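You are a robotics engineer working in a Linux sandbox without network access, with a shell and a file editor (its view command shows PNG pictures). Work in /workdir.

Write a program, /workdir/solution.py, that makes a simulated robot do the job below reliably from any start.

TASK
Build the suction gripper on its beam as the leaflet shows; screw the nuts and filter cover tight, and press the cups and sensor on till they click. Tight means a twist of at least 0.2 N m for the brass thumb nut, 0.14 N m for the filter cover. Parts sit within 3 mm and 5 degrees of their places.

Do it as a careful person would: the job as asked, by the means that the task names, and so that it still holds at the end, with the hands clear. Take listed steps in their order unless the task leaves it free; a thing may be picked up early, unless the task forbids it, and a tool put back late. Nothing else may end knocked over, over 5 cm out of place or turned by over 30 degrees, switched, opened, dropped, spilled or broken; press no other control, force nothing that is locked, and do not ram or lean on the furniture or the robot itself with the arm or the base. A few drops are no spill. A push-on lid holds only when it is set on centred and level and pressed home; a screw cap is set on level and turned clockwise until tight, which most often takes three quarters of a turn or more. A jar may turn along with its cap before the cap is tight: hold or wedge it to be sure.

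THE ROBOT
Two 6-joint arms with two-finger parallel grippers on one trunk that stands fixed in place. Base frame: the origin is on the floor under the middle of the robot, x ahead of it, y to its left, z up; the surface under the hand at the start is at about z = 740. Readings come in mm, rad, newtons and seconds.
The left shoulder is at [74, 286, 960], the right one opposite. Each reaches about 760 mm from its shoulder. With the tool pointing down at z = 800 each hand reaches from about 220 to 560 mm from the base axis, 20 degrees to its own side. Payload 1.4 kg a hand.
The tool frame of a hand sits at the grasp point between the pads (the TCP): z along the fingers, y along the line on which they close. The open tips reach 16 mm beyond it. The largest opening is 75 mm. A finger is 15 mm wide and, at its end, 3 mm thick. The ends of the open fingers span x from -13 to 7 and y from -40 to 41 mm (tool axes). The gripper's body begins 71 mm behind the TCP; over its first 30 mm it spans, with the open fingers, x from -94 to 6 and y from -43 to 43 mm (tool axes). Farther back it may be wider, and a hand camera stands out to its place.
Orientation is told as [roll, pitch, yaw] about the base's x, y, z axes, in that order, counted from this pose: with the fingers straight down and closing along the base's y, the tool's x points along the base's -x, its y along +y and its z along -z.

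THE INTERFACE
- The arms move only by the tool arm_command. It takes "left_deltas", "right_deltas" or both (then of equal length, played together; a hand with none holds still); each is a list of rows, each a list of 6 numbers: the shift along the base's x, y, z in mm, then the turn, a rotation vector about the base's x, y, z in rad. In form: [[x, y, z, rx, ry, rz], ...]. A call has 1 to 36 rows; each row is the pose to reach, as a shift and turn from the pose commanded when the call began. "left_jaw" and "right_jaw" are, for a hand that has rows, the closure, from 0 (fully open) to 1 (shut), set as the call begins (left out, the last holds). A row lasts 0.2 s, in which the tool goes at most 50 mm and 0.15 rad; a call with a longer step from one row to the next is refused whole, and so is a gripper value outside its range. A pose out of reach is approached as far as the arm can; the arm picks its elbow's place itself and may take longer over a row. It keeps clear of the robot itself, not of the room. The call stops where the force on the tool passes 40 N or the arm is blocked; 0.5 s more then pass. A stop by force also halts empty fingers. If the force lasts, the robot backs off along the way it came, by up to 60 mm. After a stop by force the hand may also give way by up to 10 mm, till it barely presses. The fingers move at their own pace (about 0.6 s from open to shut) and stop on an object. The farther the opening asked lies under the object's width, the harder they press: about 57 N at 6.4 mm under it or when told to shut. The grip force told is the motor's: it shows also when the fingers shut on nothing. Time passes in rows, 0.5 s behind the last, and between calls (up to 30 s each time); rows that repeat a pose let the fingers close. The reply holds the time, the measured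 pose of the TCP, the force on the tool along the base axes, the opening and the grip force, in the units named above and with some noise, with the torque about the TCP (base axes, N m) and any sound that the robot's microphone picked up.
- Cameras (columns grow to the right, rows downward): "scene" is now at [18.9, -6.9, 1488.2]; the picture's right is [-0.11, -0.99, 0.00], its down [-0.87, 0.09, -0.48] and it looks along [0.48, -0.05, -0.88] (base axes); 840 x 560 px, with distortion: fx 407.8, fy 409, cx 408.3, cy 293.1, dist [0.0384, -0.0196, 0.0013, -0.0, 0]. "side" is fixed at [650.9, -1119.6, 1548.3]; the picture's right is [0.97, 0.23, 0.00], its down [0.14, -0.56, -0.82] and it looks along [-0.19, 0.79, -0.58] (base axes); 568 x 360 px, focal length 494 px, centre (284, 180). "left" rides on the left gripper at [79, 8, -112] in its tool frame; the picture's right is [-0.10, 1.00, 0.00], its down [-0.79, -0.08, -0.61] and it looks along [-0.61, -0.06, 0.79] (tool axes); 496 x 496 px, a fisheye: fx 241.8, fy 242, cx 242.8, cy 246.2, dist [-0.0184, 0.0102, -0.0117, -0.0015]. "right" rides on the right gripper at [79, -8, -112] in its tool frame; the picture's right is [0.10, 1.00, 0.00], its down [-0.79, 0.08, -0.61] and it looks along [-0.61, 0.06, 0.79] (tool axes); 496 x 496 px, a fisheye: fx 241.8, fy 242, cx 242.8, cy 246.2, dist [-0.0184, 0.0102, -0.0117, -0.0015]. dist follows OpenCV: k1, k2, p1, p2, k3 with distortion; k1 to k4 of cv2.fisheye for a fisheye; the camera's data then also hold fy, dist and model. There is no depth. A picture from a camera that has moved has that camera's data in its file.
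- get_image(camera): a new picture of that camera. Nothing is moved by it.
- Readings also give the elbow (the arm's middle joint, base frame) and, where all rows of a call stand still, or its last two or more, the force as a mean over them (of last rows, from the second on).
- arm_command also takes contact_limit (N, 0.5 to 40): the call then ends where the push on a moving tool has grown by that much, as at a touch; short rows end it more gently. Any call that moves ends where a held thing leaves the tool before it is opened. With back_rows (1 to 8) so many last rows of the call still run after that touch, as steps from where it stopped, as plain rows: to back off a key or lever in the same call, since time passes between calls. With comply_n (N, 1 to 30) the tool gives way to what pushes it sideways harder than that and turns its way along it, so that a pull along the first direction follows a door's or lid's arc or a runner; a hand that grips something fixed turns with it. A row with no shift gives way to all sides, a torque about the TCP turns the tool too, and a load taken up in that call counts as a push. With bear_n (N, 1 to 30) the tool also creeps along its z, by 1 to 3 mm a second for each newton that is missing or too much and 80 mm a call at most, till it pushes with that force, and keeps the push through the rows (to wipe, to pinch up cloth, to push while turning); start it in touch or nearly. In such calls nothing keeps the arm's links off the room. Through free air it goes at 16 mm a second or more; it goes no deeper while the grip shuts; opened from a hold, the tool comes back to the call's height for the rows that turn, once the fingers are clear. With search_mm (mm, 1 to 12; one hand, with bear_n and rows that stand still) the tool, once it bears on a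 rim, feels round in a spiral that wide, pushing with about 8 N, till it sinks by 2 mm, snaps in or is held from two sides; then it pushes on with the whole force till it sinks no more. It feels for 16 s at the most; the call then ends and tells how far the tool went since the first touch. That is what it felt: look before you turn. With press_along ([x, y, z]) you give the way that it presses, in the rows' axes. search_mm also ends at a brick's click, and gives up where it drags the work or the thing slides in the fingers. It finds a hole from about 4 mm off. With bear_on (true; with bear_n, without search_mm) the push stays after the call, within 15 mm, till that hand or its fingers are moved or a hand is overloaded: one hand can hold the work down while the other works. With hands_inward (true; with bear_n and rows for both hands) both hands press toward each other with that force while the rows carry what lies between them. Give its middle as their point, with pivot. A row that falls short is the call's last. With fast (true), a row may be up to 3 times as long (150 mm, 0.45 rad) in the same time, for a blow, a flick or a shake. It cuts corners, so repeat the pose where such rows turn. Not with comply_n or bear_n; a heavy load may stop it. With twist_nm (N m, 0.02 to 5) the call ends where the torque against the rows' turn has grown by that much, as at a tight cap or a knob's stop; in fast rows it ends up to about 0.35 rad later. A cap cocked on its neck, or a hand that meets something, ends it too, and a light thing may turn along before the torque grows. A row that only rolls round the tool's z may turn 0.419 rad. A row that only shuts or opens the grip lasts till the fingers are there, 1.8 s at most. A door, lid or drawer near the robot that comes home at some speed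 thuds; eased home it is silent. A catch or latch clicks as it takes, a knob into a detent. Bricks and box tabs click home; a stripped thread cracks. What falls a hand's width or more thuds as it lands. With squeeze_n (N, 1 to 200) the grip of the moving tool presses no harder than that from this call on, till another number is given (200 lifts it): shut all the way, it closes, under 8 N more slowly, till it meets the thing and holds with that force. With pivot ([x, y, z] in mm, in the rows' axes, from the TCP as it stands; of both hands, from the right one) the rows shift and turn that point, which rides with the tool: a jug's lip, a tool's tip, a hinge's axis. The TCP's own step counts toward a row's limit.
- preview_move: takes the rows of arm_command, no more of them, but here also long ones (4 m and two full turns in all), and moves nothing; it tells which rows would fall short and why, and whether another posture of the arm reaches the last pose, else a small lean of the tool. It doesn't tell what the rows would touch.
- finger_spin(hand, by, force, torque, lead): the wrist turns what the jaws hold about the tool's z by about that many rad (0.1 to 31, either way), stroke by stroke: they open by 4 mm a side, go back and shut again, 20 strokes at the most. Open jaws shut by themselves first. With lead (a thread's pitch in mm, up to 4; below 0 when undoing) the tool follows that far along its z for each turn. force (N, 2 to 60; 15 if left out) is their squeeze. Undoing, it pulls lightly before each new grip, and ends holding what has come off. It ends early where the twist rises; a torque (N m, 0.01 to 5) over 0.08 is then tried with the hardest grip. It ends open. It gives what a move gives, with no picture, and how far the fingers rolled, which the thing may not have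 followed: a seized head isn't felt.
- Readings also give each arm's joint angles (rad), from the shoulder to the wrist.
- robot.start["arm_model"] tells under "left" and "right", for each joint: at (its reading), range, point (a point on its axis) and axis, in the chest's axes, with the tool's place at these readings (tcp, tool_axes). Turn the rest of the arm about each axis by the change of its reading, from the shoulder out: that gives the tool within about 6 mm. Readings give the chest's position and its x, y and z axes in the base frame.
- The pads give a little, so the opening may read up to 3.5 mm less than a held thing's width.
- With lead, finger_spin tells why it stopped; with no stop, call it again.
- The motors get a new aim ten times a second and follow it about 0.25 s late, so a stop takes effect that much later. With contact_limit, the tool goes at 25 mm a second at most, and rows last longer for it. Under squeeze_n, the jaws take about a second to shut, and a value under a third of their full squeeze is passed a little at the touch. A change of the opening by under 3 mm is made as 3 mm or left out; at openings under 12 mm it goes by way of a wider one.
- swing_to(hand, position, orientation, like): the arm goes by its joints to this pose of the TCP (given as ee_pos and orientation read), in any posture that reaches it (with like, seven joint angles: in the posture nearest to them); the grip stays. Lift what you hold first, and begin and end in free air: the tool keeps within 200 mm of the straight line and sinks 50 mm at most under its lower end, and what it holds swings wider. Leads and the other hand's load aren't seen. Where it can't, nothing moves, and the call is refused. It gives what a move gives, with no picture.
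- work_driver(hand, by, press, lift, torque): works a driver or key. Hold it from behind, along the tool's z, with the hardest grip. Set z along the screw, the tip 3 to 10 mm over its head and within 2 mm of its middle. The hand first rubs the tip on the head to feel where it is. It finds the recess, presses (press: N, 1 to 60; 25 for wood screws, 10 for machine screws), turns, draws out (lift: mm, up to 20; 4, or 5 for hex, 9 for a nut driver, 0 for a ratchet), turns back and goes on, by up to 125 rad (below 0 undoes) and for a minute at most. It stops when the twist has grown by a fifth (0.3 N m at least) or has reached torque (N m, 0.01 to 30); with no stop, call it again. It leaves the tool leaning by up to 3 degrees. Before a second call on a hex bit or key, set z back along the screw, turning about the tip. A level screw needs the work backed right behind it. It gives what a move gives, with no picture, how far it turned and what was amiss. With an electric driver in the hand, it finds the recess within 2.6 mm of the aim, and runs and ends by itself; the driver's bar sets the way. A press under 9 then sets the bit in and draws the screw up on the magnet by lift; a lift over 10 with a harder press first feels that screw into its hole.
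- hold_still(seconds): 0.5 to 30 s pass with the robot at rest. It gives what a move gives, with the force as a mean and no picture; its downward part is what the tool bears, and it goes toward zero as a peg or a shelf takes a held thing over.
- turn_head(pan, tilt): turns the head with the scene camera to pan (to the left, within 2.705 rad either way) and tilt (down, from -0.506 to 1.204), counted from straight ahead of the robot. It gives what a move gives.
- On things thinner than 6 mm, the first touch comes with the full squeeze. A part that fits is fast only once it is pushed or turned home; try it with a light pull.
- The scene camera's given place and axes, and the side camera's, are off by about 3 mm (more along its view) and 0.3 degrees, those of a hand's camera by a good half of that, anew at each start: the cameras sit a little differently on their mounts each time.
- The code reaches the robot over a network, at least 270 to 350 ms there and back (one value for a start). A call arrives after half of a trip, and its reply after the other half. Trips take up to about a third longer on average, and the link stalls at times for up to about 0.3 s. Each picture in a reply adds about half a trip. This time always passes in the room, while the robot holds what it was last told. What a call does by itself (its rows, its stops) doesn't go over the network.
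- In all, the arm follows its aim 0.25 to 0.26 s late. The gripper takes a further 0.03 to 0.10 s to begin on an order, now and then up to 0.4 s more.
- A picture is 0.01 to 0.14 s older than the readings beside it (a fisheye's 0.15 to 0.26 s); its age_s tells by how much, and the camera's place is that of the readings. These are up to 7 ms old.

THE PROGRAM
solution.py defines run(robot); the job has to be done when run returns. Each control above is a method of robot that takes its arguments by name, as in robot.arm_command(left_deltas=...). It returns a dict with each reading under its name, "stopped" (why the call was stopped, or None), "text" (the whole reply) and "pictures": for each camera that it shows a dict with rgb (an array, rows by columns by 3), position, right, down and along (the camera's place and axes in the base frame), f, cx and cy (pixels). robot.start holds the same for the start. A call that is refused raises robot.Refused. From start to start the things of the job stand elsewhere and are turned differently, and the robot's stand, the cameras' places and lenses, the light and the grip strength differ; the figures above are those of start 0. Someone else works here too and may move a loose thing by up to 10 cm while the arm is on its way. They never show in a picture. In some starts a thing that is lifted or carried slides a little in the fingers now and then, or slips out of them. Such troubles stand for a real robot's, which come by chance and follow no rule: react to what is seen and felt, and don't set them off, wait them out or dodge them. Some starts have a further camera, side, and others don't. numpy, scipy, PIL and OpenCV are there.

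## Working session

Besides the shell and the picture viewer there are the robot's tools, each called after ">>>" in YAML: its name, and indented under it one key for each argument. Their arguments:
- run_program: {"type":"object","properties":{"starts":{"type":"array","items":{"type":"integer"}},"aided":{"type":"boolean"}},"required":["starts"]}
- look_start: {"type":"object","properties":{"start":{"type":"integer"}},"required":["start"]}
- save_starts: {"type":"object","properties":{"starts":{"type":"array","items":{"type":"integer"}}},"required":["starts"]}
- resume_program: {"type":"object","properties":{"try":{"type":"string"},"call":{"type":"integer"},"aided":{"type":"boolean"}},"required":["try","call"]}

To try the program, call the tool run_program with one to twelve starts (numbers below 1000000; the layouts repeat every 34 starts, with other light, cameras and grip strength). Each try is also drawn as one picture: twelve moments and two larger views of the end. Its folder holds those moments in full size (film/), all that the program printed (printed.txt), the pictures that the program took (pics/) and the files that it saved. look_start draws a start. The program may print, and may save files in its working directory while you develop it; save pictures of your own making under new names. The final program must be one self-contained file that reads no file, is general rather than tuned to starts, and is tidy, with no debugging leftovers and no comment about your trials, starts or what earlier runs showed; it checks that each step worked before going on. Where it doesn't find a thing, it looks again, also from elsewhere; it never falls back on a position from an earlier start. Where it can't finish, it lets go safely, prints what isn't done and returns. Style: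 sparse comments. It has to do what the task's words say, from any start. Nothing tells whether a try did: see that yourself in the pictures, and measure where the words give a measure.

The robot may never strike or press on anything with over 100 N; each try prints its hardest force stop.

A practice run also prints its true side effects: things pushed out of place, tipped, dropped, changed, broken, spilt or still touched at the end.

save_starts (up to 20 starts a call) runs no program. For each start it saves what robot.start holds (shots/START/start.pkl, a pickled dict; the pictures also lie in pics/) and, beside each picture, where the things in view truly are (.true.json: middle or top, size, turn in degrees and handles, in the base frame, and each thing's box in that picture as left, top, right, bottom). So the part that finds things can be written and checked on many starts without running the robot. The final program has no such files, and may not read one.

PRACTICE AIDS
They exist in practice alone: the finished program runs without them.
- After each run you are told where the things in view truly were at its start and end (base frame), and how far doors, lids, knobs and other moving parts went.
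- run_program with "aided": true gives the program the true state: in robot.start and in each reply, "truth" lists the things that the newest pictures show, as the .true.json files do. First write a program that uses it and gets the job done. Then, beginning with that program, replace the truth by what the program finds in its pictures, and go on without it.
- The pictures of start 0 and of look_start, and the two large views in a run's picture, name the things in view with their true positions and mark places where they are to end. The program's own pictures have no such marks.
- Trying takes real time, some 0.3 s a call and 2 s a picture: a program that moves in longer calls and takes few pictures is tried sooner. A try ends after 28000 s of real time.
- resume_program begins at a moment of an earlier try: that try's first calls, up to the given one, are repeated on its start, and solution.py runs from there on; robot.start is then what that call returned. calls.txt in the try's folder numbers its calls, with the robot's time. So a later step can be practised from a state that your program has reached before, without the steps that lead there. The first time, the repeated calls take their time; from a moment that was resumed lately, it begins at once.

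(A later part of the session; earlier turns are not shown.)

>>> run_program:
  starts: [2,36,70,104,57,0,3,4,8,12,14,27]
  aided: true

```text
start 2: the program ran to its end; ended at 320 s after 139 calls; force stops 0; side effects: none; picture: runs/055_start2/film.png
truly, at the start (base frame, mm): blue cross arm middle [388.0, 58.0, 763.0], turned 9.0 degrees; blue cross arm middle [440.0, 52.0, 763.0], turned -177.0 degrees; blue cross arm middle [405.0, 218.0, 763.0], turned 171.0 degrees; blue cross arm middle [478.0, 336.0, 763.0], turned -161.0 degrees; white filter element middle [341.0, -217.0, 751.0], turned 122.0 degrees; brass thumb nut middle [636.0, 374.0, 752.0], turned -69.0 degrees; red suction cup middle [512.0, 151.0, 751.0], turned 69.0 degrees; red suction cup middle [463.0, -329.0, 751.0], turned 143.0 degrees; brass thumb nut middle [524.0, 52.0, 747.0], turned 145.0 degrees; red suction cup middle [518.0, -202.0, 751.0], turned 110.0 degrees; red suction cup middle [455.0, -409.0, 751.0], turned 24.0 degrees; brass thumb nut middle [516.0, 105.0, 747.0], turned 84.0 degrees; red suction cup middle [660.0, -107.0, 751.0], turned -70.0 degrees; red suction cup middle [679.0, -232.0, 751.0], turned 165.0 degrees; brass thumb nut middle [758.0, 222.0, 747.0], turned 9.0 degrees; red suction cup middle [656.0, -32.0, 751.0], turned 87.0 degrees
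truly, at the end (base frame, mm): blue cross arm middle [388.0, 58.0, 763.0], turned 9.0 degrees; blue cross arm middle [449.0, 87.0, 763.0], turned -180.0 degrees; blue cross arm middle [405.0, 218.0, 763.0], turned 171.0 degrees; blue cross arm middle [478.0, 336.0, 763.0], turned -161.0 degrees; white filter element middle [341.0, -217.0, 751.0], turned 122.0 degrees; brass thumb nut middle [636.0, 374.0, 752.0], turned -69.0 degrees; red suction cup middle [512.0, 151.0, 751.0], turned 69.0 degrees; red suction cup middle [463.0, -329.0, 751.0], turned 143.0 degrees; brass thumb nut middle [524.0, 52.0, 747.0], turned 145.0 degrees; red suction cup middle [518.0, -202.0, 751.0], turned 110.0 degrees; red suction cup middle [455.0, -409.0, 751.0], turned 24.0 degrees; brass thumb nut middle [516.0, 105.0, 747.0], turned 84.0 degrees; red suction cup middle [660.0, -107.0, 751.0], turned -70.0 degrees; red suction cup middle [679.0, -232.0, 751.0], turned 165.0 degrees; brass thumb nut middle [704.0, 249.0, 747.0], turned 4.0 degrees; red suction cup middle [496.0, -280.0, 751.0], turned 72.0 degrees
Stopped: end
Not done: cross arm, cross arm, cross arm, cross arm, nut, nut, nut, nut, cup, cup, cup, cup, cup, cup, cup, cup, filter, cover, sensor

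start 36: the program ran to its end; ended at 346 s after 147 calls; force stops 0; side effects: none; picture: runs/055_start36/film.png
truly, at the start (base frame, mm): blue cross arm middle [388.0, 58.0, 763.0], turned 9.0 degrees; blue cross arm middle [440.0, 52.0, 763.0], turned -177.0 degrees; blue cross arm middle [405.0, 218.0, 763.0], turned 171.0 degrees; blue cross arm middle [478.0, 336.0, 763.0], turned -161.0 degrees; white filter element middle [341.0, -217.0, 751.0], turned 122.0 degrees; brass thumb nut middle [636.0, 374.0, 752.0], turned -69.0 degrees; red suction cup middle [512.0, 151.0, 751.0], turned 69.0 degrees; red suction cup middle [463.0, -329.0, 751.0], turned 143.0 degrees; brass thumb nut middle [524.0, 52.0, 747.0], turned 145.0 degrees; red suction cup middle [518.0, -202.0, 751.0], turned 110.0 degrees; red suction cup middle [455.0, -409.0, 751.0], turned 24.0 degrees; brass thumb nut middle [516.0, 105.0, 747.0], turned 84.0 degrees; red suction cup middle [660.0, -107.0, 751.0], turned -70.0 degrees; red suction cup middle [679.0, -232.0, 751.0], turned 165.0 degrees; brass thumb nut middle [758.0, 222.0, 747.0], turned 9.0 degrees; red suction cup middle [656.0, -32.0, 751.0], turned 87.0 degrees
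truly, at the end (base frame, mm): blue cross arm middle [388.0, 58.0, 763.0], turned 9.0 degrees; blue cross arm middle [458.0, 45.0, 763.0], turned -179.0 degrees; blue cross arm middle [405.0, 218.0, 763.0], turned 171.0 degrees; blue cross arm middle [478.0, 336.0, 763.0], turned -161.0 degrees; white filter element middle [341.0, -217.0, 751.0], turned 122.0 degrees; brass thumb nut middle [636.0, 374.0, 752.0], turned -69.0 degrees; red suction cup middle [512.0, 151.0, 751.0], turned 69.0 degrees; red suction cup middle [463.0, -329.0, 751.0], turned 143.0 degrees; brass thumb nut middle [524.0, 52.0, 747.0], turned 145.0 degrees; red suction cup middle [518.0, -202.0, 751.0], turned 110.0 degrees; red suction cup middle [455.0, -409.0, 751.0], turned 24.0 degrees; brass thumb nut middle [516.0, 105.0, 747.0], turned 84.0 degrees; red suction cup middle [660.0, -107.0, 751.0], turned -70.0 degrees; red suction cup middle [679.0, -232.0, 751.0], turned 165.0 degrees; brass thumb nut middle [679.0, 256.0, 747.0], turned -4.0 degrees; red suction cup middle [541.0, -440.0, 751.0], turned 57.0 degrees
Stopped: end
Not done: cross arm, cross arm, cross arm, cross arm, nut, nut, nut, nut, cup, cup, cup, cup, cup, cup, cup, cup, filter, cover, sensor

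start 70: the program ran to its end; ended at 244 s after 105 calls; force stops 0; side effects: none; picture: runs/055_start70/film.png
truly, at the start (base frame, mm): blue cross arm middle [388.0, 58.0, 763.0], turned 9.0 degrees; blue cross arm middle [440.0, 52.0, 763.0], turned -177.0 degrees; blue cross arm middle [405.0, 218.0, 763.0], turned 171.0 degrees; blue cross arm middle [478.0, 336.0, 763.0], turned -161.0 degrees; white filter element middle [341.0, -217.0, 751.0], turned 122.0 degrees; brass thumb nut middle [636.0, 374.0, 752.0], turned -69.0 degrees; red suction cup middle [512.0, 151.0, 751.0], turned 69.0 degrees; red suction cup middle [463.0, -329.0, 751.0], turned 143.0 degrees; brass thumb nut middle [524.0, 52.0, 747.0], turned 145.0 degrees; red suction cup middle [518.0, -202.0, 751.0], turned 110.0 degrees; red suction cup middle [455.0, -409.0, 751.0], turned 24.0 degrees; brass thumb nut middle [516.0, 105.0, 747.0], turned 84.0 degrees; red suction cup middle [660.0, -107.0, 751.0], turned -70.0 degrees; red suction cup middle [679.0, -232.0, 751.0], turned 165.0 degrees; brass thumb nut middle [758.0, 222.0, 747.0], turned 9.0 degrees; red suction cup middle [656.0, -32.0, 751.0], turned 87.0 degrees
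truly, at the end (base frame, mm): blue cross arm middle [388.0, 58.0, 763.0], turned 9.0 degrees; blue cross arm middle [456.0, 44.0, 763.0], turned -180.0 degrees; blue cross arm middle [405.0, 218.0, 763.0], turned 171.0 degrees; blue cross arm middle [478.0, 336.0, 763.0], turned -161.0 degrees; white filter element middle [341.0, -217.0, 751.0], turned 122.0 degrees; brass thumb nut middle [636.0, 374.0, 752.0], turned -69.0 degrees; red suction cup middle [512.0, 151.0, 751.0], turned 69.0 degrees; red suction cup middle [463.0, -329.0, 751.0], turned 143.0 degrees; brass thumb nut middle [524.0, 52.0, 747.0], turned 145.0 degrees; red suction cup middle [518.0, -202.0, 751.0], turned 110.0 degrees; red suction cup middle [455.0, -409.0, 751.0], turned 24.0 degrees; brass thumb nut middle [516.0, 105.0, 747.0], turned 84.0 degrees; red suction cup middle [660.0, -107.0, 751.0], turned -70.0 degrees; red suction cup middle [679.0, -232.0, 751.0], turned 165.0 degrees; brass thumb nut middle [668.0, 233.0, 747.0], turned 11.0 degrees; red suction cup middle [512.0, -396.0, 751.0], turned 63.0 degrees
Stopped: end
Not done: cross arm, cross arm, cross arm, cross arm, nut, nut, nut, nut, cup, cup, cup, cup, cup, cup, cup, cup, filter, cover, sensor

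start 104: the program ran to its end; ended at 245 s after 99 calls; force stops 0; side effects: none; picture: runs/055_start104/film.png
truly, at the start (base frame, mm): blue cross arm middle [388.0, 58.0, 763.0], turned 9.0 degrees; blue cross arm middle [440.0, 52.0, 763.0], turned -177.0 degrees; blue cross arm middle [405.0, 218.0, 763.0], turned 171.0 degrees; blue cross arm middle [478.0, 336.0, 763.0], turned -161.0 degrees; white filter element middle [341.0, -217.0, 751.0], turned 122.0 degrees; brass thumb nut middle [636.0, 374.0, 752.0], turned -69.0 degrees; red suction cup middle [512.0, 151.0, 751.0], turned 69.0 degrees; red suction cup middle [463.0, -329.0, 751.0], turned 143.0 degrees; brass thumb nut middle [524.0, 52.0, 747.0], turned 145.0 degrees; red suction cup middle [518.0, -202.0, 751.0], turned 110.0 degrees; red suction cup middle [455.0, -409.0, 751.0], turned 24.0 degrees; brass thumb nut middle [516.0, 105.0, 747.0], turned 84.0 degrees; red suction cup middle [660.0, -107.0, 751.0], turned -70.0 degrees; red suction cup middle [679.0, -232.0, 751.0], turned 165.0 degrees; brass thumb nut middle [758.0, 222.0, 747.0], turned 9.0 degrees; red suction cup middle [656.0, -32.0, 751.0], turned 87.0 degrees
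truly, at the end (base frame, mm): blue cross arm middle [388.0, 58.0, 763.0], turned 9.0 degrees; blue cross arm middle [454.0, 81.0, 763.0], turned -180.0 degrees; blue cross arm middle [405.0, 218.0, 763.0], turned 171.0 degrees; blue cross arm middle [478.0, 336.0, 763.0], turned -161.0 degrees; white filter element middle [341.0, -217.0, 751.0], turned 122.0 degrees; brass thumb nut middle [636.0, 374.0, 752.0], turned -69.0 degrees; red suction cup middle [512.0, 151.0, 751.0], turned 69.0 degrees; red suction cup middle [463.0, -329.0, 751.0], turned 143.0 degrees; brass thumb nut middle [524.0, 52.0, 747.0], turned 145.0 degrees; red suction cup middle [518.0, -202.0, 751.0], turned 110.0 degrees; red suction cup middle [455.0, -409.0, 751.0], turned 24.0 degrees; brass thumb nut middle [516.0, 105.0, 747.0], turned 84.0 degrees; red suction cup middle [660.0, -107.0, 751.0], turned -70.0 degrees; red suction cup middle [679.0, -232.0, 751.0], turned 165.0 degrees; brass thumb nut middle [662.0, 231.0, 747.0], turned 11.0 degrees; red suction cup middle [533.0, -442.0, 751.0], turned 60.0 degrees
Stopped: end
Not done: cross arm, cross arm, cross arm, cross arm, nut, nut, nut, nut, cup, cup, cup, cup, cup, cup, cup, cup, filter, cover, sensor

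start 57: the program ran to its end; ended at 565 s after 269 calls; force stops 1, the hardest at 40 N; side effects: none; picture: runs/055_start57/film.png
truly, at the start (base frame, mm): blue cross arm middle [505.0, 16.0, 763.0], turned -172.0 degrees; blue cross arm middle [455.0, 92.0, 763.0], turned -1.0 degrees; blue cross arm middle [552.0, 395.0, 763.0], turned 55.0 degrees; blue cross arm middle [412.0, 319.0, 763.0], turned 130.0 degrees; white filter element middle [530.0, -234.0, 751.0], turned 98.0 degrees; brass thumb nut middle [464.0, 223.0, 747.0], turned 107.0 degrees; red suction cup middle [362.0, 162.0, 751.0], turned 33.0 degrees; red suction cup middle [689.0, -46.0, 751.0], turned 167.0 degrees; brass thumb nut middle [672.0, 178.0, 747.0], turned 26.0 degrees; red suction cup middle [341.0, -118.0, 751.0], turned -161.0 degrees; red suction cup middle [680.0, -137.0, 751.0], turned 51.0 degrees; brass thumb nut middle [793.0, 272.0, 747.0], turned -178.0 degrees; red suction cup middle [517.0, -120.0, 751.0], turned 18.0 degrees; red suction cup middle [484.0, -379.0, 751.0], turned 96.0 degrees; brass thumb nut middle [662.0, 121.0, 747.0], turned 57.0 degrees; red suction cup middle [458.0, -86.0, 759.0], turned 42.0 degrees
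truly, at the end (base frame, mm): blue cross arm middle [593.0, 116.0, 798.0], turned -90.0 degrees; blue cross arm middle [592.0, -162.0, 798.0], turned -90.0 degrees; blue cross arm middle [403.0, 141.0, 763.0], turned -13.0 degrees; blue cross arm middle [380.0, 321.0, 751.0], turned -15.0 degrees; white filter element middle [530.0, -234.0, 751.0], turned 98.0 degrees; brass thumb nut middle [466.0, 220.0, 747.0], turned 103.0 degrees; red suction cup middle [362.0, 162.0, 751.0], turned 33.0 degrees; red suction cup middle [435.0, -420.0, 751.0], turned 129.0 degrees; brass thumb nut middle [672.0, 178.0, 747.0], turned 26.0 degrees; red suction cup middle [341.0, -118.0, 751.0], turned -161.0 degrees; red suction cup middle [506.0, -438.0, 751.0], turned 21.0 degrees; brass thumb nut middle [698.0, 273.0, 747.0], turned -178.0 degrees; red suction cup middle [517.0, -120.0, 751.0], turned 18.0 degrees; red suction cup middle [484.0, -379.0, 751.0], turned 96.0 degrees; brass thumb nut middle [376.0, 31.0, 747.0], turned 27.0 degrees; red suction cup middle [458.0, -86.0, 759.0], turned 42.0 degrees
Stopped: end
Not done: cross arm, cross arm, nut, nut, nut, nut, cup, cup, cup, cup, cup, cup, cup, cup, filter, cover, sensor

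start 0: the program ran to its end; ended at 495 s after 206 calls; force stops 0; side effects: none; picture: runs/055_start0/film.png
truly, at the start (base frame, mm): blue cross arm middle [405.0, -115.0, 763.0], turned 9.0 degrees; blue cross arm middle [310.0, 76.0, 763.0], turned -177.0 degrees; blue cross arm middle [464.0, 390.0, 763.0], turned -78.0 degrees; blue cross arm middle [340.0, 307.0, 763.0], turned 0.0 degrees; white filter element middle [619.0, -170.0, 751.0], turned -147.0 degrees; brass thumb nut middle [623.0, 378.0, 747.0], turned 13.0 degrees; red suction cup middle [541.0, -432.0, 751.0], turned -36.0 degrees; red suction cup middle [660.0, -262.0, 751.0], turned 101.0 degrees; brass thumb nut middle [556.0, 32.0, 747.0], turned 22.0 degrees; red suction cup middle [293.0, -297.0, 751.0], turned 53.0 degrees; red suction cup middle [359.0, 77.0, 751.0], turned 28.0 degrees; brass thumb nut middle [296.0, 233.0, 747.0], turned 169.0 degrees; red suction cup middle [572.0, -247.0, 751.0], turned 80.0 degrees; red suction cup middle [246.0, -141.0, 751.0], turned -121.0 degrees; brass thumb nut middle [644.0, 333.0, 747.0], turned 169.0 degrees; red suction cup middle [402.0, 167.0, 751.0], turned 134.0 degrees
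truly, at the end (base frame, mm): blue cross arm middle [405.0, -115.0, 763.0], turned 9.0 degrees; blue cross arm middle [310.0, 76.0, 763.0], turned -177.0 degrees; blue cross arm middle [464.0, 390.0, 763.0], turned -78.0 degrees; blue cross arm middle [340.0, 307.0, 763.0], turned 0.0 degrees; white filter element middle [619.0, -170.0, 751.0], turned -147.0 degrees; brass thumb nut middle [623.0, 378.0, 747.0], turned 13.0 degrees; red suction cup middle [566.0, 337.0, 750.0], turned 133.0 degrees; red suction cup middle [660.0, -262.0, 751.0], turned 101.0 degrees; brass thumb nut middle [556.0, 32.0, 747.0], turned 22.0 degrees; red suction cup middle [293.0, -297.0, 751.0], turned 53.0 degrees; red suction cup middle [359.0, 77.0, 751.0], turned 28.0 degrees; brass thumb nut middle [296.0, 233.0, 747.0], turned 169.0 degrees; red suction cup middle [572.0, -247.0, 751.0], turned 80.0 degrees; red suction cup middle [246.0, -141.0, 751.0], turned -121.0 degrees; brass thumb nut middle [644.0, 333.0, 747.0], turned 169.0 degrees; red suction cup middle [402.0, 167.0, 751.0], turned 134.0 degrees
Stopped: end
Not done: cross arm, cross arm, cross arm, cross arm, nut, nut, nut, nut, cup, cup, cup, cup, cup, cup, cup, cup, filter, cover, sensor

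start 3: the program ran to its end; ended at 496 s after 200 calls; force stops 0; side effects: none; picture: runs/055_start3/film.png
truly, at the start (base frame, mm): blue cross arm middle [319.0, 26.0, 763.0], turned -93.0 degrees; blue cross arm middle [246.0, 227.0, 763.0], turned 0.0 degrees; blue cross arm middle [341.0, 411.0, 763.0], turned 54.0 degrees; blue cross arm middle [372.0, 165.0, 763.0], turned 173.0 degrees; white filter element middle [628.0, -279.0, 751.0], turned 45.0 degrees; brass thumb nut middle [595.0, 183.0, 747.0], turned -11.0 degrees; red suction cup middle [276.0, 110.0, 751.0], turned -133.0 degrees; red suction cup middle [403.0, -259.0, 751.0], turned 106.0 degrees; brass thumb nut middle [608.0, 278.0, 747.0], turned -85.0 degrees; red suction cup middle [302.0, -285.0, 751.0], turned -91.0 degrees; red suction cup middle [431.0, 21.0, 751.0], turned 18.0 degrees; brass thumb nut middle [296.0, 236.0, 747.0], turned 52.0 degrees; red suction cup middle [323.0, 89.0, 751.0], turned -110.0 degrees; red suction cup middle [259.0, -236.0, 751.0], turned 86.0 degrees; brass thumb nut middle [389.0, 321.0, 747.0], turned 94.0 degrees; red suction cup middle [419.0, -143.0, 751.0], turned -137.0 degrees
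truly, at the end (base frame, mm): blue cross arm middle [319.0, 26.0, 763.0], turned -93.0 degrees; blue cross arm middle [246.0, 227.0, 763.0], turned 0.0 degrees; blue cross arm middle [341.0, 411.0, 763.0], turned 54.0 degrees; blue cross arm middle [372.0, 165.0, 763.0], turned 173.0 degrees; white filter element middle [628.0, -279.0, 751.0], turned 45.0 degrees; brass thumb nut middle [595.0, 183.0, 747.0], turned -11.0 degrees; red suction cup middle [276.0, 110.0, 751.0], turned -133.0 degrees; red suction cup middle [403.0, -259.0, 751.0], turned 106.0 degrees; brass thumb nut middle [608.0, 278.0, 747.0], turned -85.0 degrees; red suction cup middle [302.0, -285.0, 751.0], turned -91.0 degrees; red suction cup middle [431.0, 21.0, 751.0], turned 18.0 degrees; brass thumb nut middle [296.0, 236.0, 747.0], turned 52.0 degrees; red suction cup middle [323.0, 89.0, 751.0], turned -110.0 degrees; red suction cup middle [259.0, -236.0, 751.0], turned 86.0 degrees; brass thumb nut middle [389.0, 321.0, 747.0], turned 94.0 degrees; red suction cup middle [422.0, -367.0, 750.0], turned 82.0 degrees
Stopped: end
Not done: cross arm, cross arm, cross arm, cross arm, nut, nut, nut, nut, cup, cup, cup, cup, cup, cup, cup, cup, filter, cover, sensor

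start 4: the program ran to its end; ended at 543 s after 214 calls; force stops 0; side effects: none; picture: runs/055_start4/film.png
truly, at the start (base frame, mm): blue cross arm middle [331.0, 90.0, 763.0], turned 11.0 degrees; blue cross arm middle [472.0, -75.0, 763.0], turned 2.0 degrees; blue cross arm middle [411.0, 380.0, 763.0], turned 89.0 degrees; blue cross arm middle [368.0, 270.0, 763.0], turned 8.0 degrees; white filter element middle [536.0, -279.0, 748.0], turned -7.0 degrees; brass thumb nut middle [405.0, -25.0, 747.0], turned -76.0 degrees; red suction cup middle [649.0, -170.0, 751.0], turned -12.0 degrees; red suction cup middle [298.0, -268.0, 751.0], turned -122.0 degrees; brass thumb nut middle [545.0, 405.0, 747.0], turned -72.0 degrees; red suction cup middle [386.0, -391.0, 751.0], turned 138.0 degrees; red suction cup middle [386.0, 40.0, 751.0], turned -27.0 degrees; brass thumb nut middle [427.0, 253.0, 747.0], turned -139.0 degrees; red suction cup middle [439.0, -288.0, 751.0], turned -142.0 degrees; red suction cup middle [464.0, -232.0, 751.0], turned 125.0 degrees; brass thumb nut middle [439.0, 322.0, 747.0], turned -5.0 degrees; red suction cup middle [466.0, 116.0, 751.0], turned -155.0 degrees
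truly, at the end (base frame, mm): blue cross arm middle [331.0, 90.0, 763.0], turned 11.0 degrees; blue cross arm middle [472.0, -75.0, 763.0], turned 2.0 degrees; blue cross arm middle [411.0, 380.0, 763.0], turned 89.0 degrees; blue cross arm middle [368.0, 270.0, 763.0], turned 8.0 degrees; white filter element middle [536.0, -279.0, 748.0], turned -7.0 degrees; brass thumb nut middle [405.0, -25.0, 747.0], turned -76.0 degrees; red suction cup middle [649.0, -170.0, 751.0], turned -12.0 degrees; red suction cup middle [298.0, -268.0, 751.0], turned -122.0 degrees; brass thumb nut middle [545.0, 405.0, 747.0], turned -72.0 degrees; red suction cup middle [386.0, -391.0, 751.0], turned 138.0 degrees; red suction cup middle [386.0, 40.0, 751.0], turned -27.0 degrees; brass thumb nut middle [427.0, 253.0, 747.0], turned -139.0 degrees; red suction cup middle [439.0, -288.0, 751.0], turned -142.0 degrees; red suction cup middle [464.0, -232.0, 751.0], turned 125.0 degrees; brass thumb nut middle [439.0, 322.0, 747.0], turned -5.0 degrees; red suction cup middle [427.0, 85.0, 750.0], turned -92.0 degrees
Stopped: end
Not done: cross arm, cross arm, cross arm, cross arm, nut, nut, nut, nut, cup, cup, cup, cup, cup, cup, cup, cup, filter, cover, sensor

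start 8: the program ran to its end; ended at 457 s after 196 calls; force stops 0; side effects: none; picture: runs/055_start8/film.png
truly, at the start (base frame, mm): blue cross arm middle [477.0, 212.0, 763.0], turned -168.0 degrees; blue cross arm middle [675.0, 134.0, 763.0], turned -16.0 degrees; blue cross arm middle [412.0, 277.0, 763.0], turned 4.0 degrees; blue cross arm middle [660.0, 434.0, 763.0], turned -83.0 degrees; white filter element middle [401.0, -232.0, 751.0], turned -78.0 degrees; brass thumb nut middle [482.0, 384.0, 747.0], turned 25.0 degrees; red suction cup middle [429.0, 84.0, 751.0], turned 134.0 degrees; red suction cup middle [514.0, -197.0, 751.0], turned -18.0 degrees; brass thumb nut middle [480.0, 40.0, 747.0], turned -156.0 degrees; red suction cup middle [541.0, 160.0, 751.0], turned 168.0 degrees; red suction cup middle [547.0, -371.0, 751.0], turned -98.0 degrees; brass thumb nut middle [378.0, 387.0, 747.0], turned 99.0 degrees; red suction cup middle [391.0, 154.0, 751.0], turned -52.0 degrees; red suction cup middle [439.0, -318.0, 751.0], turned -37.0 degrees; brass thumb nut middle [696.0, 383.0, 747.0], turned -102.0 degrees; red suction cup middle [494.0, -28.0, 751.0], turned 21.0 degrees
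truly, at the end (base frame, mm): blue cross arm middle [477.0, 212.0, 763.0], turned -168.0 degrees; blue cross arm middle [675.0, 134.0, 763.0], turned -16.0 degrees; blue cross arm middle [412.0, 277.0, 763.0], turned 4.0 degrees; blue cross arm middle [660.0, 434.0, 763.0], turned -83.0 degrees; white filter element middle [401.0, -232.0, 751.0], turned -78.0 degrees; brass thumb nut middle [482.0, 384.0, 747.0], turned 25.0 degrees; red suction cup middle [429.0, 84.0, 751.0], turned 134.0 degrees; red suction cup middle [514.0, -197.0, 751.0], turned -18.0 degrees; brass thumb nut middle [480.0, 40.0, 747.0], turned -156.0 degrees; red suction cup middle [541.0, 160.0, 751.0], turned 168.0 degrees; red suction cup middle [375.0, -286.0, 750.0], turned -80.0 degrees; brass thumb nut middle [378.0, 387.0, 747.0], turned 99.0 degrees; red suction cup middle [367.0, 225.0, 751.0], turned -45.0 degrees; red suction cup middle [439.0, -318.0, 751.0], turned -37.0 degrees; brass thumb nut middle [696.0, 383.0, 747.0], turned -102.0 degrees; red suction cup middle [494.0, -28.0, 751.0], turned 21.0 degrees
Stopped: end
Not done: cross arm, cross arm, cross arm, cross arm, nut, nut, nut, nut, cup, cup, cup, cup, cup, cup, cup, cup, filter, cover, sensor

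start 12: the program ran to its end; ended at 514 s after 223 calls; force stops 0; side effects: none; picture: runs/055_start12/film.png
truly, at the start (base frame, mm): blue cross arm middle [530.0, 146.0, 763.0], turned -3.0 degrees; blue cross arm middle [330.0, 96.0, 763.0], turned -30.0 degrees; blue cross arm middle [236.0, 281.0, 763.0], turned -7.0 degrees; blue cross arm middle [361.0, 424.0, 763.0], turned 82.0 degrees; white filter element middle [522.0, -42.0, 751.0], turned -41.0 degrees; brass thumb nut middle [255.0, 141.0, 747.0], turned -111.0 degrees; red suction cup middle [505.0, 43.0, 751.0], turned 149.0 degrees; red suction cup middle [371.0, -198.0, 751.0], turned -11.0 degrees; brass thumb nut middle [558.0, 340.0, 747.0], turned -80.0 degrees; red suction cup middle [360.0, -50.0, 751.0], turned 172.0 degrees; red suction cup middle [226.0, 71.0, 751.0], turned 127.0 degrees; brass thumb nut middle [293.0, 272.0, 747.0], turned 98.0 degrees; red suction cup middle [467.0, -343.0, 751.0], turned -130.0 degrees; red suction cup middle [314.0, -329.0, 751.0], turned 74.0 degrees; brass thumb nut middle [345.0, 217.0, 747.0], turned -46.0 degrees; red suction cup middle [375.0, -361.0, 751.0], turned -174.0 degrees
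truly, at the end (base frame, mm): blue cross arm middle [530.0, 146.0, 763.0], turned -3.0 degrees; blue cross arm middle [330.0, 96.0, 763.0], turned -30.0 degrees; blue cross arm middle [236.0, 281.0, 763.0], turned -7.0 degrees; blue cross arm middle [361.0, 424.0, 763.0], turned 82.0 degrees; white filter element middle [522.0, -42.0, 751.0], turned -41.0 degrees; brass thumb nut middle [255.0, 141.0, 747.0], turned -111.0 degrees; red suction cup middle [505.0, 43.0, 751.0], turned 149.0 degrees; red suction cup middle [371.0, -198.0, 751.0], turned -11.0 degrees; brass thumb nut middle [558.0, 340.0, 747.0], turned -80.0 degrees; red suction cup middle [347.0, 304.0, 751.0], turned -25.0 degrees; red suction cup middle [226.0, 71.0, 751.0], turned 127.0 degrees; brass thumb nut middle [293.0, 272.0, 747.0], turned 98.0 degrees; red suction cup middle [467.0, -343.0, 751.0], turned -130.0 degrees; red suction cup middle [314.0, -329.0, 751.0], turned 74.0 degrees; brass thumb nut middle [345.0, 217.0, 747.0], turned -46.0 degrees; red suction cup middle [574.0, -348.0, 750.0], turned -74.0 degrees
Stopped: end
Not done: cross arm, cross arm, cross arm, cross arm, nut, nut, nut, nut, cup, cup, cup, cup, cup, cup, cup, cup, filter, cover, sensor

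start 14: the program ran to its end; ended at 464 s after 215 calls; force stops 0; side effects: none; picture: runs/055_start14/film.png
truly, at the start (base frame, mm): blue cross arm middle [351.0, 60.0, 763.0], turned 9.0 degrees; blue cross arm middle [455.0, 89.0, 763.0], turned 147.0 degrees; blue cross arm middle [337.0, 283.0, 763.0], turned -7.0 degrees; blue cross arm middle [435.0, 246.0, 763.0], turned 14.0 degrees; white filter element middle [332.0, -290.0, 751.0], turned -160.0 degrees; brass thumb nut middle [627.0, 253.0, 747.0], turned -144.0 degrees; red suction cup middle [431.0, -381.0, 751.0], turned 153.0 degrees; red suction cup middle [311.0, -160.0, 751.0], turned 50.0 degrees; brass thumb nut middle [472.0, 392.0, 747.0], turned 79.0 degrees; red suction cup middle [522.0, -424.0, 751.0], turned -169.0 degrees; red suction cup middle [402.0, -13.0, 751.0], turned -175.0 degrees; brass thumb nut middle [452.0, -28.0, 747.0], turned -7.0 degrees; red suction cup middle [655.0, -280.0, 751.0], turned 104.0 degrees; red suction cup middle [624.0, -66.0, 751.0], turned 170.0 degrees; brass thumb nut middle [592.0, 370.0, 747.0], turned 148.0 degrees; red suction cup middle [469.0, -104.0, 751.0], turned -159.0 degrees
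truly, at the end (base frame, mm): blue cross arm middle [351.0, 60.0, 763.0], turned 9.0 degrees; blue cross arm middle [455.0, 89.0, 763.0], turned 147.0 degrees; blue cross arm middle [337.0, 283.0, 763.0], turned -7.0 degrees; blue cross arm middle [435.0, 246.0, 763.0], turned 14.0 degrees; white filter element middle [332.0, -290.0, 751.0], turned -160.0 degrees; brass thumb nut middle [627.0, 253.0, 747.0], turned -144.0 degrees; red suction cup middle [431.0, -381.0, 751.0], turned 153.0 degrees; red suction cup middle [311.0, -160.0, 751.0], turned 50.0 degrees; brass thumb nut middle [472.0, 392.0, 747.0], turned 79.0 degrees; red suction cup middle [334.0, -421.0, 750.0], turned 93.0 degrees; red suction cup middle [402.0, -13.0, 751.0], turned -175.0 degrees; brass thumb nut middle [452.0, -28.0, 747.0], turned -7.0 degrees; red suction cup middle [655.0, -280.0, 751.0], turned 104.0 degrees; red suction cup middle [624.0, -66.0, 751.0], turned 170.0 degrees; brass thumb nut middle [592.0, 370.0, 747.0], turned 148.0 degrees; red suction cup middle [469.0, -104.0, 751.0], turned -159.0 degrees
Stopped: end
Not done: cross arm, cross arm, cross arm, cross arm, nut, nut, nut, nut, cup, cup, cup, cup, cup, cup, cup, cup, filter, cover, sensor

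start 27: the program ran to its end; ended at 493 s after 216 calls; force stops 0; side effects: none; picture: runs/055_start27/film.png
truly, at the start (base frame, mm): blue cross arm middle [289.0, 39.0, 763.0], turned 13.0 degrees; blue cross arm middle [405.0, 35.0, 763.0], turned 13.0 degrees; blue cross arm middle [309.0, 328.0, 763.0], turned 147.0 degrees; blue cross arm middle [372.0, 153.0, 763.0], turned -90.0 degrees; white filter element middle [439.0, -299.0, 751.0], turned -15.0 degrees; brass thumb nut middle [611.0, 321.0, 747.0], turned 92.0 degrees; red suction cup middle [359.0, -341.0, 751.0], turned -179.0 degrees; red suction cup middle [400.0, -208.0, 751.0], turned -104.0 degrees; brass thumb nut middle [569.0, 321.0, 747.0], turned 175.0 degrees; red suction cup middle [296.0, -271.0, 750.0], turned 7.0 degrees; red suction cup middle [429.0, -101.0, 751.0], turned -20.0 degrees; brass thumb nut middle [390.0, 339.0, 747.0], turned 119.0 degrees; red suction cup middle [453.0, -350.0, 751.0], turned 50.0 degrees; red suction cup middle [383.0, -144.0, 751.0], turned -21.0 degrees; brass thumb nut middle [515.0, 382.0, 747.0], turned 101.0 degrees; red suction cup middle [573.0, 93.0, 751.0], turned -48.0 degrees
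truly, at the end (base frame, mm): blue cross arm middle [289.0, 39.0, 763.0], turned 13.0 degrees; blue cross arm middle [405.0, 35.0, 763.0], turned 13.0 degrees; blue cross arm middle [309.0, 328.0, 763.0], turned 147.0 degrees; blue cross arm middle [372.0, 153.0, 763.0], turned -90.0 degrees; white filter element middle [439.0, -299.0, 751.0], turned -15.0 degrees; brass thumb nut middle [611.0, 321.0, 747.0], turned 92.0 degrees; red suction cup middle [359.0, -341.0, 751.0], turned -179.0 degrees; red suction cup middle [400.0, -208.0, 751.0], turned -104.0 degrees; brass thumb nut middle [569.0, 321.0, 747.0], turned 175.0 degrees; red suction cup middle [312.0, 218.0, 750.0], turned 91.0 degrees; red suction cup middle [429.0, -101.0, 751.0], turned -20.0 degrees; brass thumb nut middle [390.0, 339.0, 747.0], turned 119.0 degrees; red suction cup middle [453.0, -350.0, 751.0], turned 50.0 degrees; red suction cup middle [383.0, -144.0, 751.0], turned -21.0 degrees; brass thumb nut middle [515.0, 382.0, 747.0], turned 101.0 degrees; red suction cup middle [573.0, 93.0, 751.0], turned -48.0 degrees
Stopped: end
Not done: cross arm, cross arm, cross arm, cross arm, nut, nut, nut, nut, cup, cup, cup, cup, cup, cup, cup, cup, filter, cover, sensor
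```

```bash
cd /workdir; for s in 0 3 4 8 12 14 27; do echo "== $s"; grep -h "ASKEW\|closed\|TROUBLE\|=====" runs/055_start$s/log.txt | sed 's/h((0, 0, 11.5), 3,/ASK(/; s/\[(.*//' | cut -c1-130 | grep -v "ASKEW OK" ; done | head -190
```

```text
== 0
  30   62.5 =====   2.7 cup       at [ 543. -430.] tilt 0 right h((0, 0, 13), None, 0) o39 pick(-15,50) -> [ 355. -305.] (0,-15)
  38   96.0 closed 20.2 1.5 
  48  114.2 ASKEW 55 22.79
  48  114.2 =====  22.8 cup       at [ 356. -306.] tilt 84 right ASK( 0.0) PINCH -30 o41 pick(-52,20) -> [ 378. -435.] (-45,15)
  57  136.1 closed 20.1 10.0 
  67  153.8 ASKEW 35 19.94
  67  153.8 =====  19.9 cup       at [ 378. -429.] tilt 84 right ASK( -0.5) PINCH -15 o41 pick(-52,20) -> [ 355. -305.] (-15,15)
  74  172.2 closed 19.0 7.3 
  84  189.6 TROUBLE Moved('the cup is not where it was') 
  98  229.6 ASKEW 20 19.5
  98  229.6 =====  19.5 cup       at [ 350. -314.] tilt 81 right ASK( -0.5) PINCH 15 o41 pick(0,20) -> [ 378. -435.] (-15,15)
 104  249.2 closed 18.0 7.9 
 114  266.9 ASKEW 20 17.17
 114  266.9 =====  17.2 cup       at [ 375. -435.] tilt 84 right ASK( -1.0) PINCH 0 o41 pick(-38,20) -> [ 355. -305.] (-15,20)
 122  289.8 closed 17.7 10.8 
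 132  307.1 ASKEW 70 18.34
 132  307.1 =====  18.3 cup       at [ 350. -306.] tilt 84 right ASK( -1.0) PINCH 0 o41 pick(-68,20) -> [ 378. -435.] (-60,20)
 141  331.1 closed 20.1 12.3 
 151  348.6 ASKEW 90 23.16
 151  348.6 =====  23.2 cup       at [ 375. -434.] tilt 84 right ASK( 0.0) PINCH 30 o41 pick(-75,20) -> [368.  -5.] (15,15)
 157  364.2 closed 23.5 8.6 
 167  385.2 ASKEW 55 20.11
 167  385.2 =====  20.1 cup       at [367.  -6.] tilt 84 right ASK( -0.5) PINCH -15 o41 pick(75,20) -> [ 355. -305.] (-30,15)
 175  409.4 closed 0.0 9.7 []
 176  411.1 TROUBLE Trouble('the fingers did not take the cup') 
 178  414.8 ASKEW 70 22.59
 178  414.8 =====  22.6 cup       at [367.  -6.] tilt 84 right ASK( 0.0) PINCH -30 o41 pick(60,20) -> [ 378. -435.] (-60,15)
 180  423.7 TROUBLE Moved('the cup is not where it was') 
 188  444.9 ASKEW 55 22.66
 188  444.9 =====  22.7 cup       at [355. -42.] tilt 82 left ASK( 0.0) PINCH 30 o41 pick(-75,20) -> [572. 340.] (-30,15)
 196  472.4 closed 19.7 7.5 
== 3
  30   63.1 =====   2.7 cup       at [ 425. -136.] tilt 0 right h((0, 0, 13), None, 0) o39 pick(22,50) -> [ 405. -312.] (0,-15)
  33   91.1 TROUBLE Moved('the cup is not where it was') 
  54  152.1 ASKEW 20 21.73
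  54  152.1 =====  21.7 cup       at [ 393. -216.] tilt 77 right ASK( 0.0) PINCH -30 o41 pick(45,20) -> [ 565. -348.] (-15,15)
  61  176.7 closed 18.0 5.8 
  71  195.8 ASKEW 35 17.37
  71  195.8 =====  17.4 cup       at [ 565. -340.] tilt 84 right ASK( -1.0) PINCH 0 o41 pick(15,20) -> [ 422. -165.] (30,20)
  80  219.3 closed 12.0 12.3 
  90  238.0 ASKEW 70 17.86
  90  238.0 =====  17.9 cup       at [ 422. -164.] tilt 84 right ASK( -1.0) PINCH 0 o41 pick(60,20) -> [ 565. -348.] (45,20)
  99  262.0 closed 10.8 10.0 []
 100  263.7 TROUBLE Trouble('the fingers did not take the cup') 
 102  267.4 ASKEW 55 22.48
 102  267.4 =====  22.5 cup       at [ 422. -164.] tilt 84 right ASK( 0.0) PINCH -30 o41 pick(45,20) -> [ 565. -348.] (30,15)
 106  279.7 TROUBLE Moved('the cup is not where it was') 
 114  301.4 ASKEW 20 17.19
 114  301.4 =====  17.2 cup       at [ 431. -179.] tilt 82 right ASK( -1.0) PINCH 0 o41 pick(52,20) -> [ 565. -348.] (-15,20)
 122  325.1 closed 11.2 8.7 []
 134  346.9 ASKEW 45 20.1
 134  346.9 =====  20.1 cup       at [ 558. -335.] tilt 84 right ASK( -0.5) PINCH 15 o41 pick(-38,25) -> [ 600. -382.] (-30,20)
 136  356.1 TROUBLE Moved('a part nearby has been moved') 
 138  360.5 ASKEW 45 22.52
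 138  360.5 =====  22.5 cup       at [ 557. -335.] tilt 84 right ASK( 0.0) PINCH 30 o41 pick(-38,20) -> [ 422. -360.] (-15,15)
 146  378.4 closed 20.8 13.2 
 159  401.2 ASKEW 20 20.08
 159  401.2 =====  20.1 cup       at [ 420. -359.] tilt 84 right ASK( -0.5) PINCH 15 o41 pick(38,20) -> [ 565. -348.] (-15,15)
 165  417.5 closed 17.6 7.0 
 175  435.4 TROUBLE Moved('the cup is not where it was') 
 183  454.2 ASKEW 70 23.4
 183  454.2 =====  23.4 cup       at [ 567. -353.] tilt 84 right ASK( 0.0) PINCH 30 o41 pick(60,25) -> [ 422. -360.] (15,20)
 189  474.8 closed 20.8 10.6 
== 4
  30   63.9 =====   2.7 cup       at [469. 121.] tilt 0 right h((0, 0, 13), None, 0) o39 pick(45,50) -> [ 392. -320.] (0,-15)
  37   96.1 closed 20.3 1.6 
  48  117.7 ASKEW 90 24.04
  48  117.7 =====  24.0 cup       at [ 396. -320.] tilt 84 right ASK( 0.0) PINCH 30 o41 pick(90,25) -> [392. 128.] (45,20)
  54  135.8 closed 19.7 8.1 
  63  154.3 ASKEW 55 22.53
  63  154.3 =====  22.5 cup       at [392. 128.] tilt 84 right ASK( 0.0) PINCH -30 o41 pick(38,20) -> [ 330. -408.] (0,15)
  74  182.0 closed 19.4 5.2 
  84  202.8 ASKEW 90 22.76
  84  202.8 =====  22.8 cup       at [ 321. -408.] tilt 85 right ASK( 0.0) PINCH -30 o41 pick(7,25) -> [392. 128.] (45,20)
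  90  219.8 closed 24.1 12.2 
 100  240.4 ASKEW 20 22.51
 100  240.4 =====  22.5 cup       at [385. 129.] tilt 84 right ASK( 0.0) PINCH -30 o41 pick(90,20) -> [ 445. -438.] (-30,15)
 107  262.9 closed 15.9 6.7 
 116  283.2 TROUBLE Moved('the cup is not where it was') 
 142  354.9 ASKEW 55 20.25
 142  354.9 =====  20.3 cup       at [ 434. -443.] tilt 84 right ASK( -0.5) PINCH -15 o41 pick(-68,20) -> [ 450. -345.] (-30,15)
 148  375.1 closed 18.6 4.1 
 157  390.4 ASKEW 45 20.0
 157  390.4 =====  20.0 cup       at [ 450. -343.] tilt 84 right ASK( -0.5) PINCH 15 o41 pick(-38,20) -> [ 430. -438.] (-45,15)
 164  409.8 closed 11.0 9.4 
 165  411.2 TROUBLE Trouble('the fingers did not take the cup') 
 167  414.9 ASKEW 70 23.0
 167  414.9 =====  23.0 cup       at [ 450. -344.] tilt 84 right ASK( 0.0) PINCH 30 o41 pick(-60,20) -> [ 568. -402.] (-45,15)
 174  433.4 closed 10.7 10.1 
 175  434.9 TROUBLE Trouble('the fingers did not take the cup') 
 177  438.6 ASKEW 35 19.87
 177  438.6 =====  19.9 cup       at [ 450. -344.] tilt 84 right ASK( -0.5) PINCH -15 o41 pick(-30,20) -> [ 568. -402.] (-30,15)
 185  461.6 closed 0.0 17.2 []
 186  463.4 TROUBLE Trouble('the fingers did not take the cup') 
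 188  467.2 ASKEW 90 24.11
 188  467.2 =====  24.1 cup       at [ 450. -344.] tilt 84 right ASK( 0.0) PINCH 30 o41 pick(97,25) -> [430.  92.] (45,20)
 190  478.5 TROUBLE Moved('the cup is not where it was') 
 198  500.7 ASKEW 55 19.78
 198  500.7 =====  19.8 cup       at [ 410. -327.] tilt 83 right ASK( -0.5) PINCH 15 o41 pick(-22,25) -> [430.  92.] (45,20)
 204  519.8 closed 24.1 5.0 
== 8
  30   62.2 =====   2.7 cup       at [ 548. -367.] tilt 0 right h((0, 0, 13), None, 0) o39 pick(-7,50) -> [ 380. -282.] (0,-15)
  37   96.8 closed 20.2 2.3 
  47  114.8 ASKEW 35 22.32
  47  114.8 =====  22.3 cup       at [ 380. -283.] tilt 83 right ASK( 0.0) PINCH 30 o41 pick(30,20) -> [ 385. -345.] (0,15)
  53  131.1 closed 19.6 12.8 
  63  146.4 ASKEW 90 21.51
  63  146.4 =====  21.5 cup       at [ 381. -353.] tilt 84 right ASK( -0.5) PINCH 15 o41 pick(83,20) -> [370. 102.] (60,15)
  69  165.0 closed 19.6 5.9 
  82  188.4 ASKEW 35 17.45
  82  188.4 =====  17.4 cup       at [370.  98.] tilt 84 right ASK( -1.0) PINCH 0 o41 pick(15,20) -> [ 380. -282.] (15,20)
  84  201.9 TROUBLE Moved('a part nearby has been moved') 
 100  244.5 ASKEW 70 22.62
 100  244.5 =====  22.6 cup       at [372.  96.] tilt 85 right ASK( 0.0) PINCH 30 o41 pick(52,20) -> [ 380. -332.] (30,15)
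 109  272.1 closed 19.9 8.3 
 119  290.9 ASKEW 90 23.44
 119  290.9 =====  23.4 cup       at [ 373. -336.] tilt 84 right ASK( 0.0) PINCH 30 o41 pick(67,20) -> [372. 120.] (60,15)
 125  305.2 closed 22.7 8.2 
 135  324.1 ASKEW 45 17.34
 135  324.1 =====  17.3 cup       at [374. 120.] tilt 84 right ASK( -1.0) PINCH 0 o41 pick(52,20) -> [ 380. -282.] (30,20)
 146  347.1 closed 21.3 4.1 
 156  365.8 ASKEW 45 19.95
 156  365.8 =====  19.9 cup       at [ 376. -282.] tilt 84 right ASK( -0.5) PINCH -15 o41 pick(30,20) -> [ 385. -345.] (15,15)
 163  383.6 closed 17.6 7.5 
 172  398.4 TROUBLE Moved('the cup is not where it was') 
 180  418.3 ASKEW 45 19.7
 180  418.3 =====  19.7 cup       at [ 373. -348.] tilt 82 right ASK( -0.5) PINCH 15 o41 pick(-22,20) -> [ 380. -282.] (30,15)
 186  437.4 closed 20.7 11.5 
== 12
  30   66.0 =====   2.7 cup       at [358. -47.] tilt 0 left h((0, 0, 13), None, 0) o39 pick(-52,50) -> [285. 198.] (-30,-15)
  38   95.3 closed 20.4 1.8 
  48  114.1 ASKEW 35 22.61
  48  114.1 =====  22.6 cup       at [284. 195.] tilt 84 left ASK( 0.0) PINCH 30 o41 pick(-68,15) -> [328. 328.] (-15,10)
  57  135.4 closed 4.4 12.7 
  58  136.8 TROUBLE Trouble('the fingers did not take the cup') 
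  60  140.6 ASKEW 90 24.3
  60  140.6 =====  24.3 cup       at [284. 194.] tilt 83 left ASK( 0.0) PINCH -30 o41 pick(-120,20) -> [328. 328.] (-45,15)
  68  157.7 closed 17.4 9.9 
  78  176.0 ASKEW 35 18.17
  78  176.0 =====  18.2 cup       at [323. 332.] tilt 84 left ASK( -1.0) PINCH 0 o41 pick(60,15) -> [285. 198.] (-45,15)
  84  194.1 closed 21.0 9.5 
  93  212.5 ASKEW 35 17.59
  93  212.5 =====  17.6 cup       at [289. 205.] tilt 84 left ASK( -1.0) PINCH 0 o41 pick(-30,5) -> [305. 372.] (30,5)
  99  227.0 closed 21.0 9.1 
 108  243.7 ASKEW 45 20.05
 108  243.7 =====  20.0 cup       at [297. 380.] tilt 83 left ASK( -0.5) PINCH -15 o41 pick(52,20) -> [328. 325.] (30,15)
 114  258.8 closed 19.9 5.6 
 123  274.7 TROUBLE Moved('the cup is not where it was') 
 138  317.8 ASKEW 35 20.31
 138  317.8 =====  20.3 cup       at [322. 321.] tilt 82 left ASK( -0.5) PINCH -15 o41 pick(-22,15) -> [285. 198.] (-45,10)
 145  338.6 closed 24.1 5.3 
 150  346.8 TROUBLE Moved('the cup is not in the fingers') 
 158  368.7 =====   2.7 cup       at [ 374. -360.] tilt 0 right h((0, 0, 13), None, 0) o39 pick(-7,-15) -> [ 558. -308.] (0,50)
 167  389.1 closed 20.4 1.6 
 178  408.8 ASKEW 70 23.32
 178  408.8 =====  23.3 cup       at [ 552. -307.] tilt 84 right ASK( 0.0) PINCH -30 o41 pick(-68,20) -> [ 405. -352.] (-45,15)
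 187  429.5 closed 11.5 6.7 
 197  447.4 TROUBLE Moved('the cup is not where it was') 
 205  468.8 ASKEW 20 22.22
 205  468.8 =====  22.2 cup       at [ 406. -342.] tilt 82 right ASK( 0.0) PINCH 30 o41 pick(-38,20) -> [ 578. -355.] (15,15)
 211  487.7 closed 18.9 10.1 
== 14
  30   63.0 =====   2.7 cup       at [ 524. -425.] tilt 0 right h((0, 0, 13), None, 0) o39 pick(-15,50) -> [ 368. -342.] (-15,-15)
  39   97.5 closed 20.3 2.3 
  49  115.9 ASKEW 70 18.09
  49  115.9 =====  18.1 cup       at [ 370. -343.] tilt 84 right ASK( -1.0) PINCH 0 o41 pick(52,20) -> [ 328. -390.] (15,20)
  57  137.1 closed 19.1 5.9 
  66  152.6 ASKEW 45 22.27
  66  152.6 =====  22.3 cup       at [ 325. -388.] tilt 84 right ASK( 0.0) PINCH 30 o41 pick(-15,20) -> [ 368. -342.] (15,15)
  72  168.7 closed 19.1 6.5 
  82  186.6 ASKEW 70 17.95
  82  186.6 =====  18.0 cup       at [ 364. -349.] tilt 84 right ASK( -1.0) PINCH 0 o41 pick(-60,20) -> [ 328. -402.] (-60,20)
  89  205.5 closed 21.1 13.6 
  98  220.3 ASKEW 90 21.02
  98  220.3 =====  21.0 cup       at [ 328. -402.] tilt 84 right ASK( -0.5) PINCH 15 o41 pick(-82,25) -> [410. 125.] (45,20)
 100  227.6 TROUBLE Moved('a part nearby has been moved') 
 102  231.9 ASKEW 55 20.09
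 102  231.9 =====  20.1 cup       at [ 327. -402.] tilt 84 right ASK( -0.5) PINCH 15 o41 pick(-45,20) -> [ 418. -440.] (-45,15)
 109  249.5 closed 19.5 8.8 
 118  264.5 ASKEW 55 17.36
 118  264.5 =====  17.4 cup       at [ 414. -437.] tilt 84 right ASK( -1.0) PINCH 0 o41 pick(-22,20) -> [ 372. -390.] (-45,20)
 124  281.1 closed 23.4 5.6 
 133  296.2 ASKEW 70 17.71
 133  296.2 =====  17.7 cup       at [ 371. -391.] tilt 84 right ASK( -1.0) PINCH 0 o41 pick(-52,20) -> [ 330. -440.] (-60,20)
 140  313.7 closed 19.1 7.7 
 150  330.1 ASKEW 70 17.72
 150  330.1 =====  17.7 cup       at [ 328. -438.] tilt 84 right ASK( -1.0) PINCH 0 o41 pick(-60,20) -> [ 328. -375.] (-45,20)
 157  347.7 closed 19.1 7.4 
 166  362.5 ASKEW 45 22.3
```

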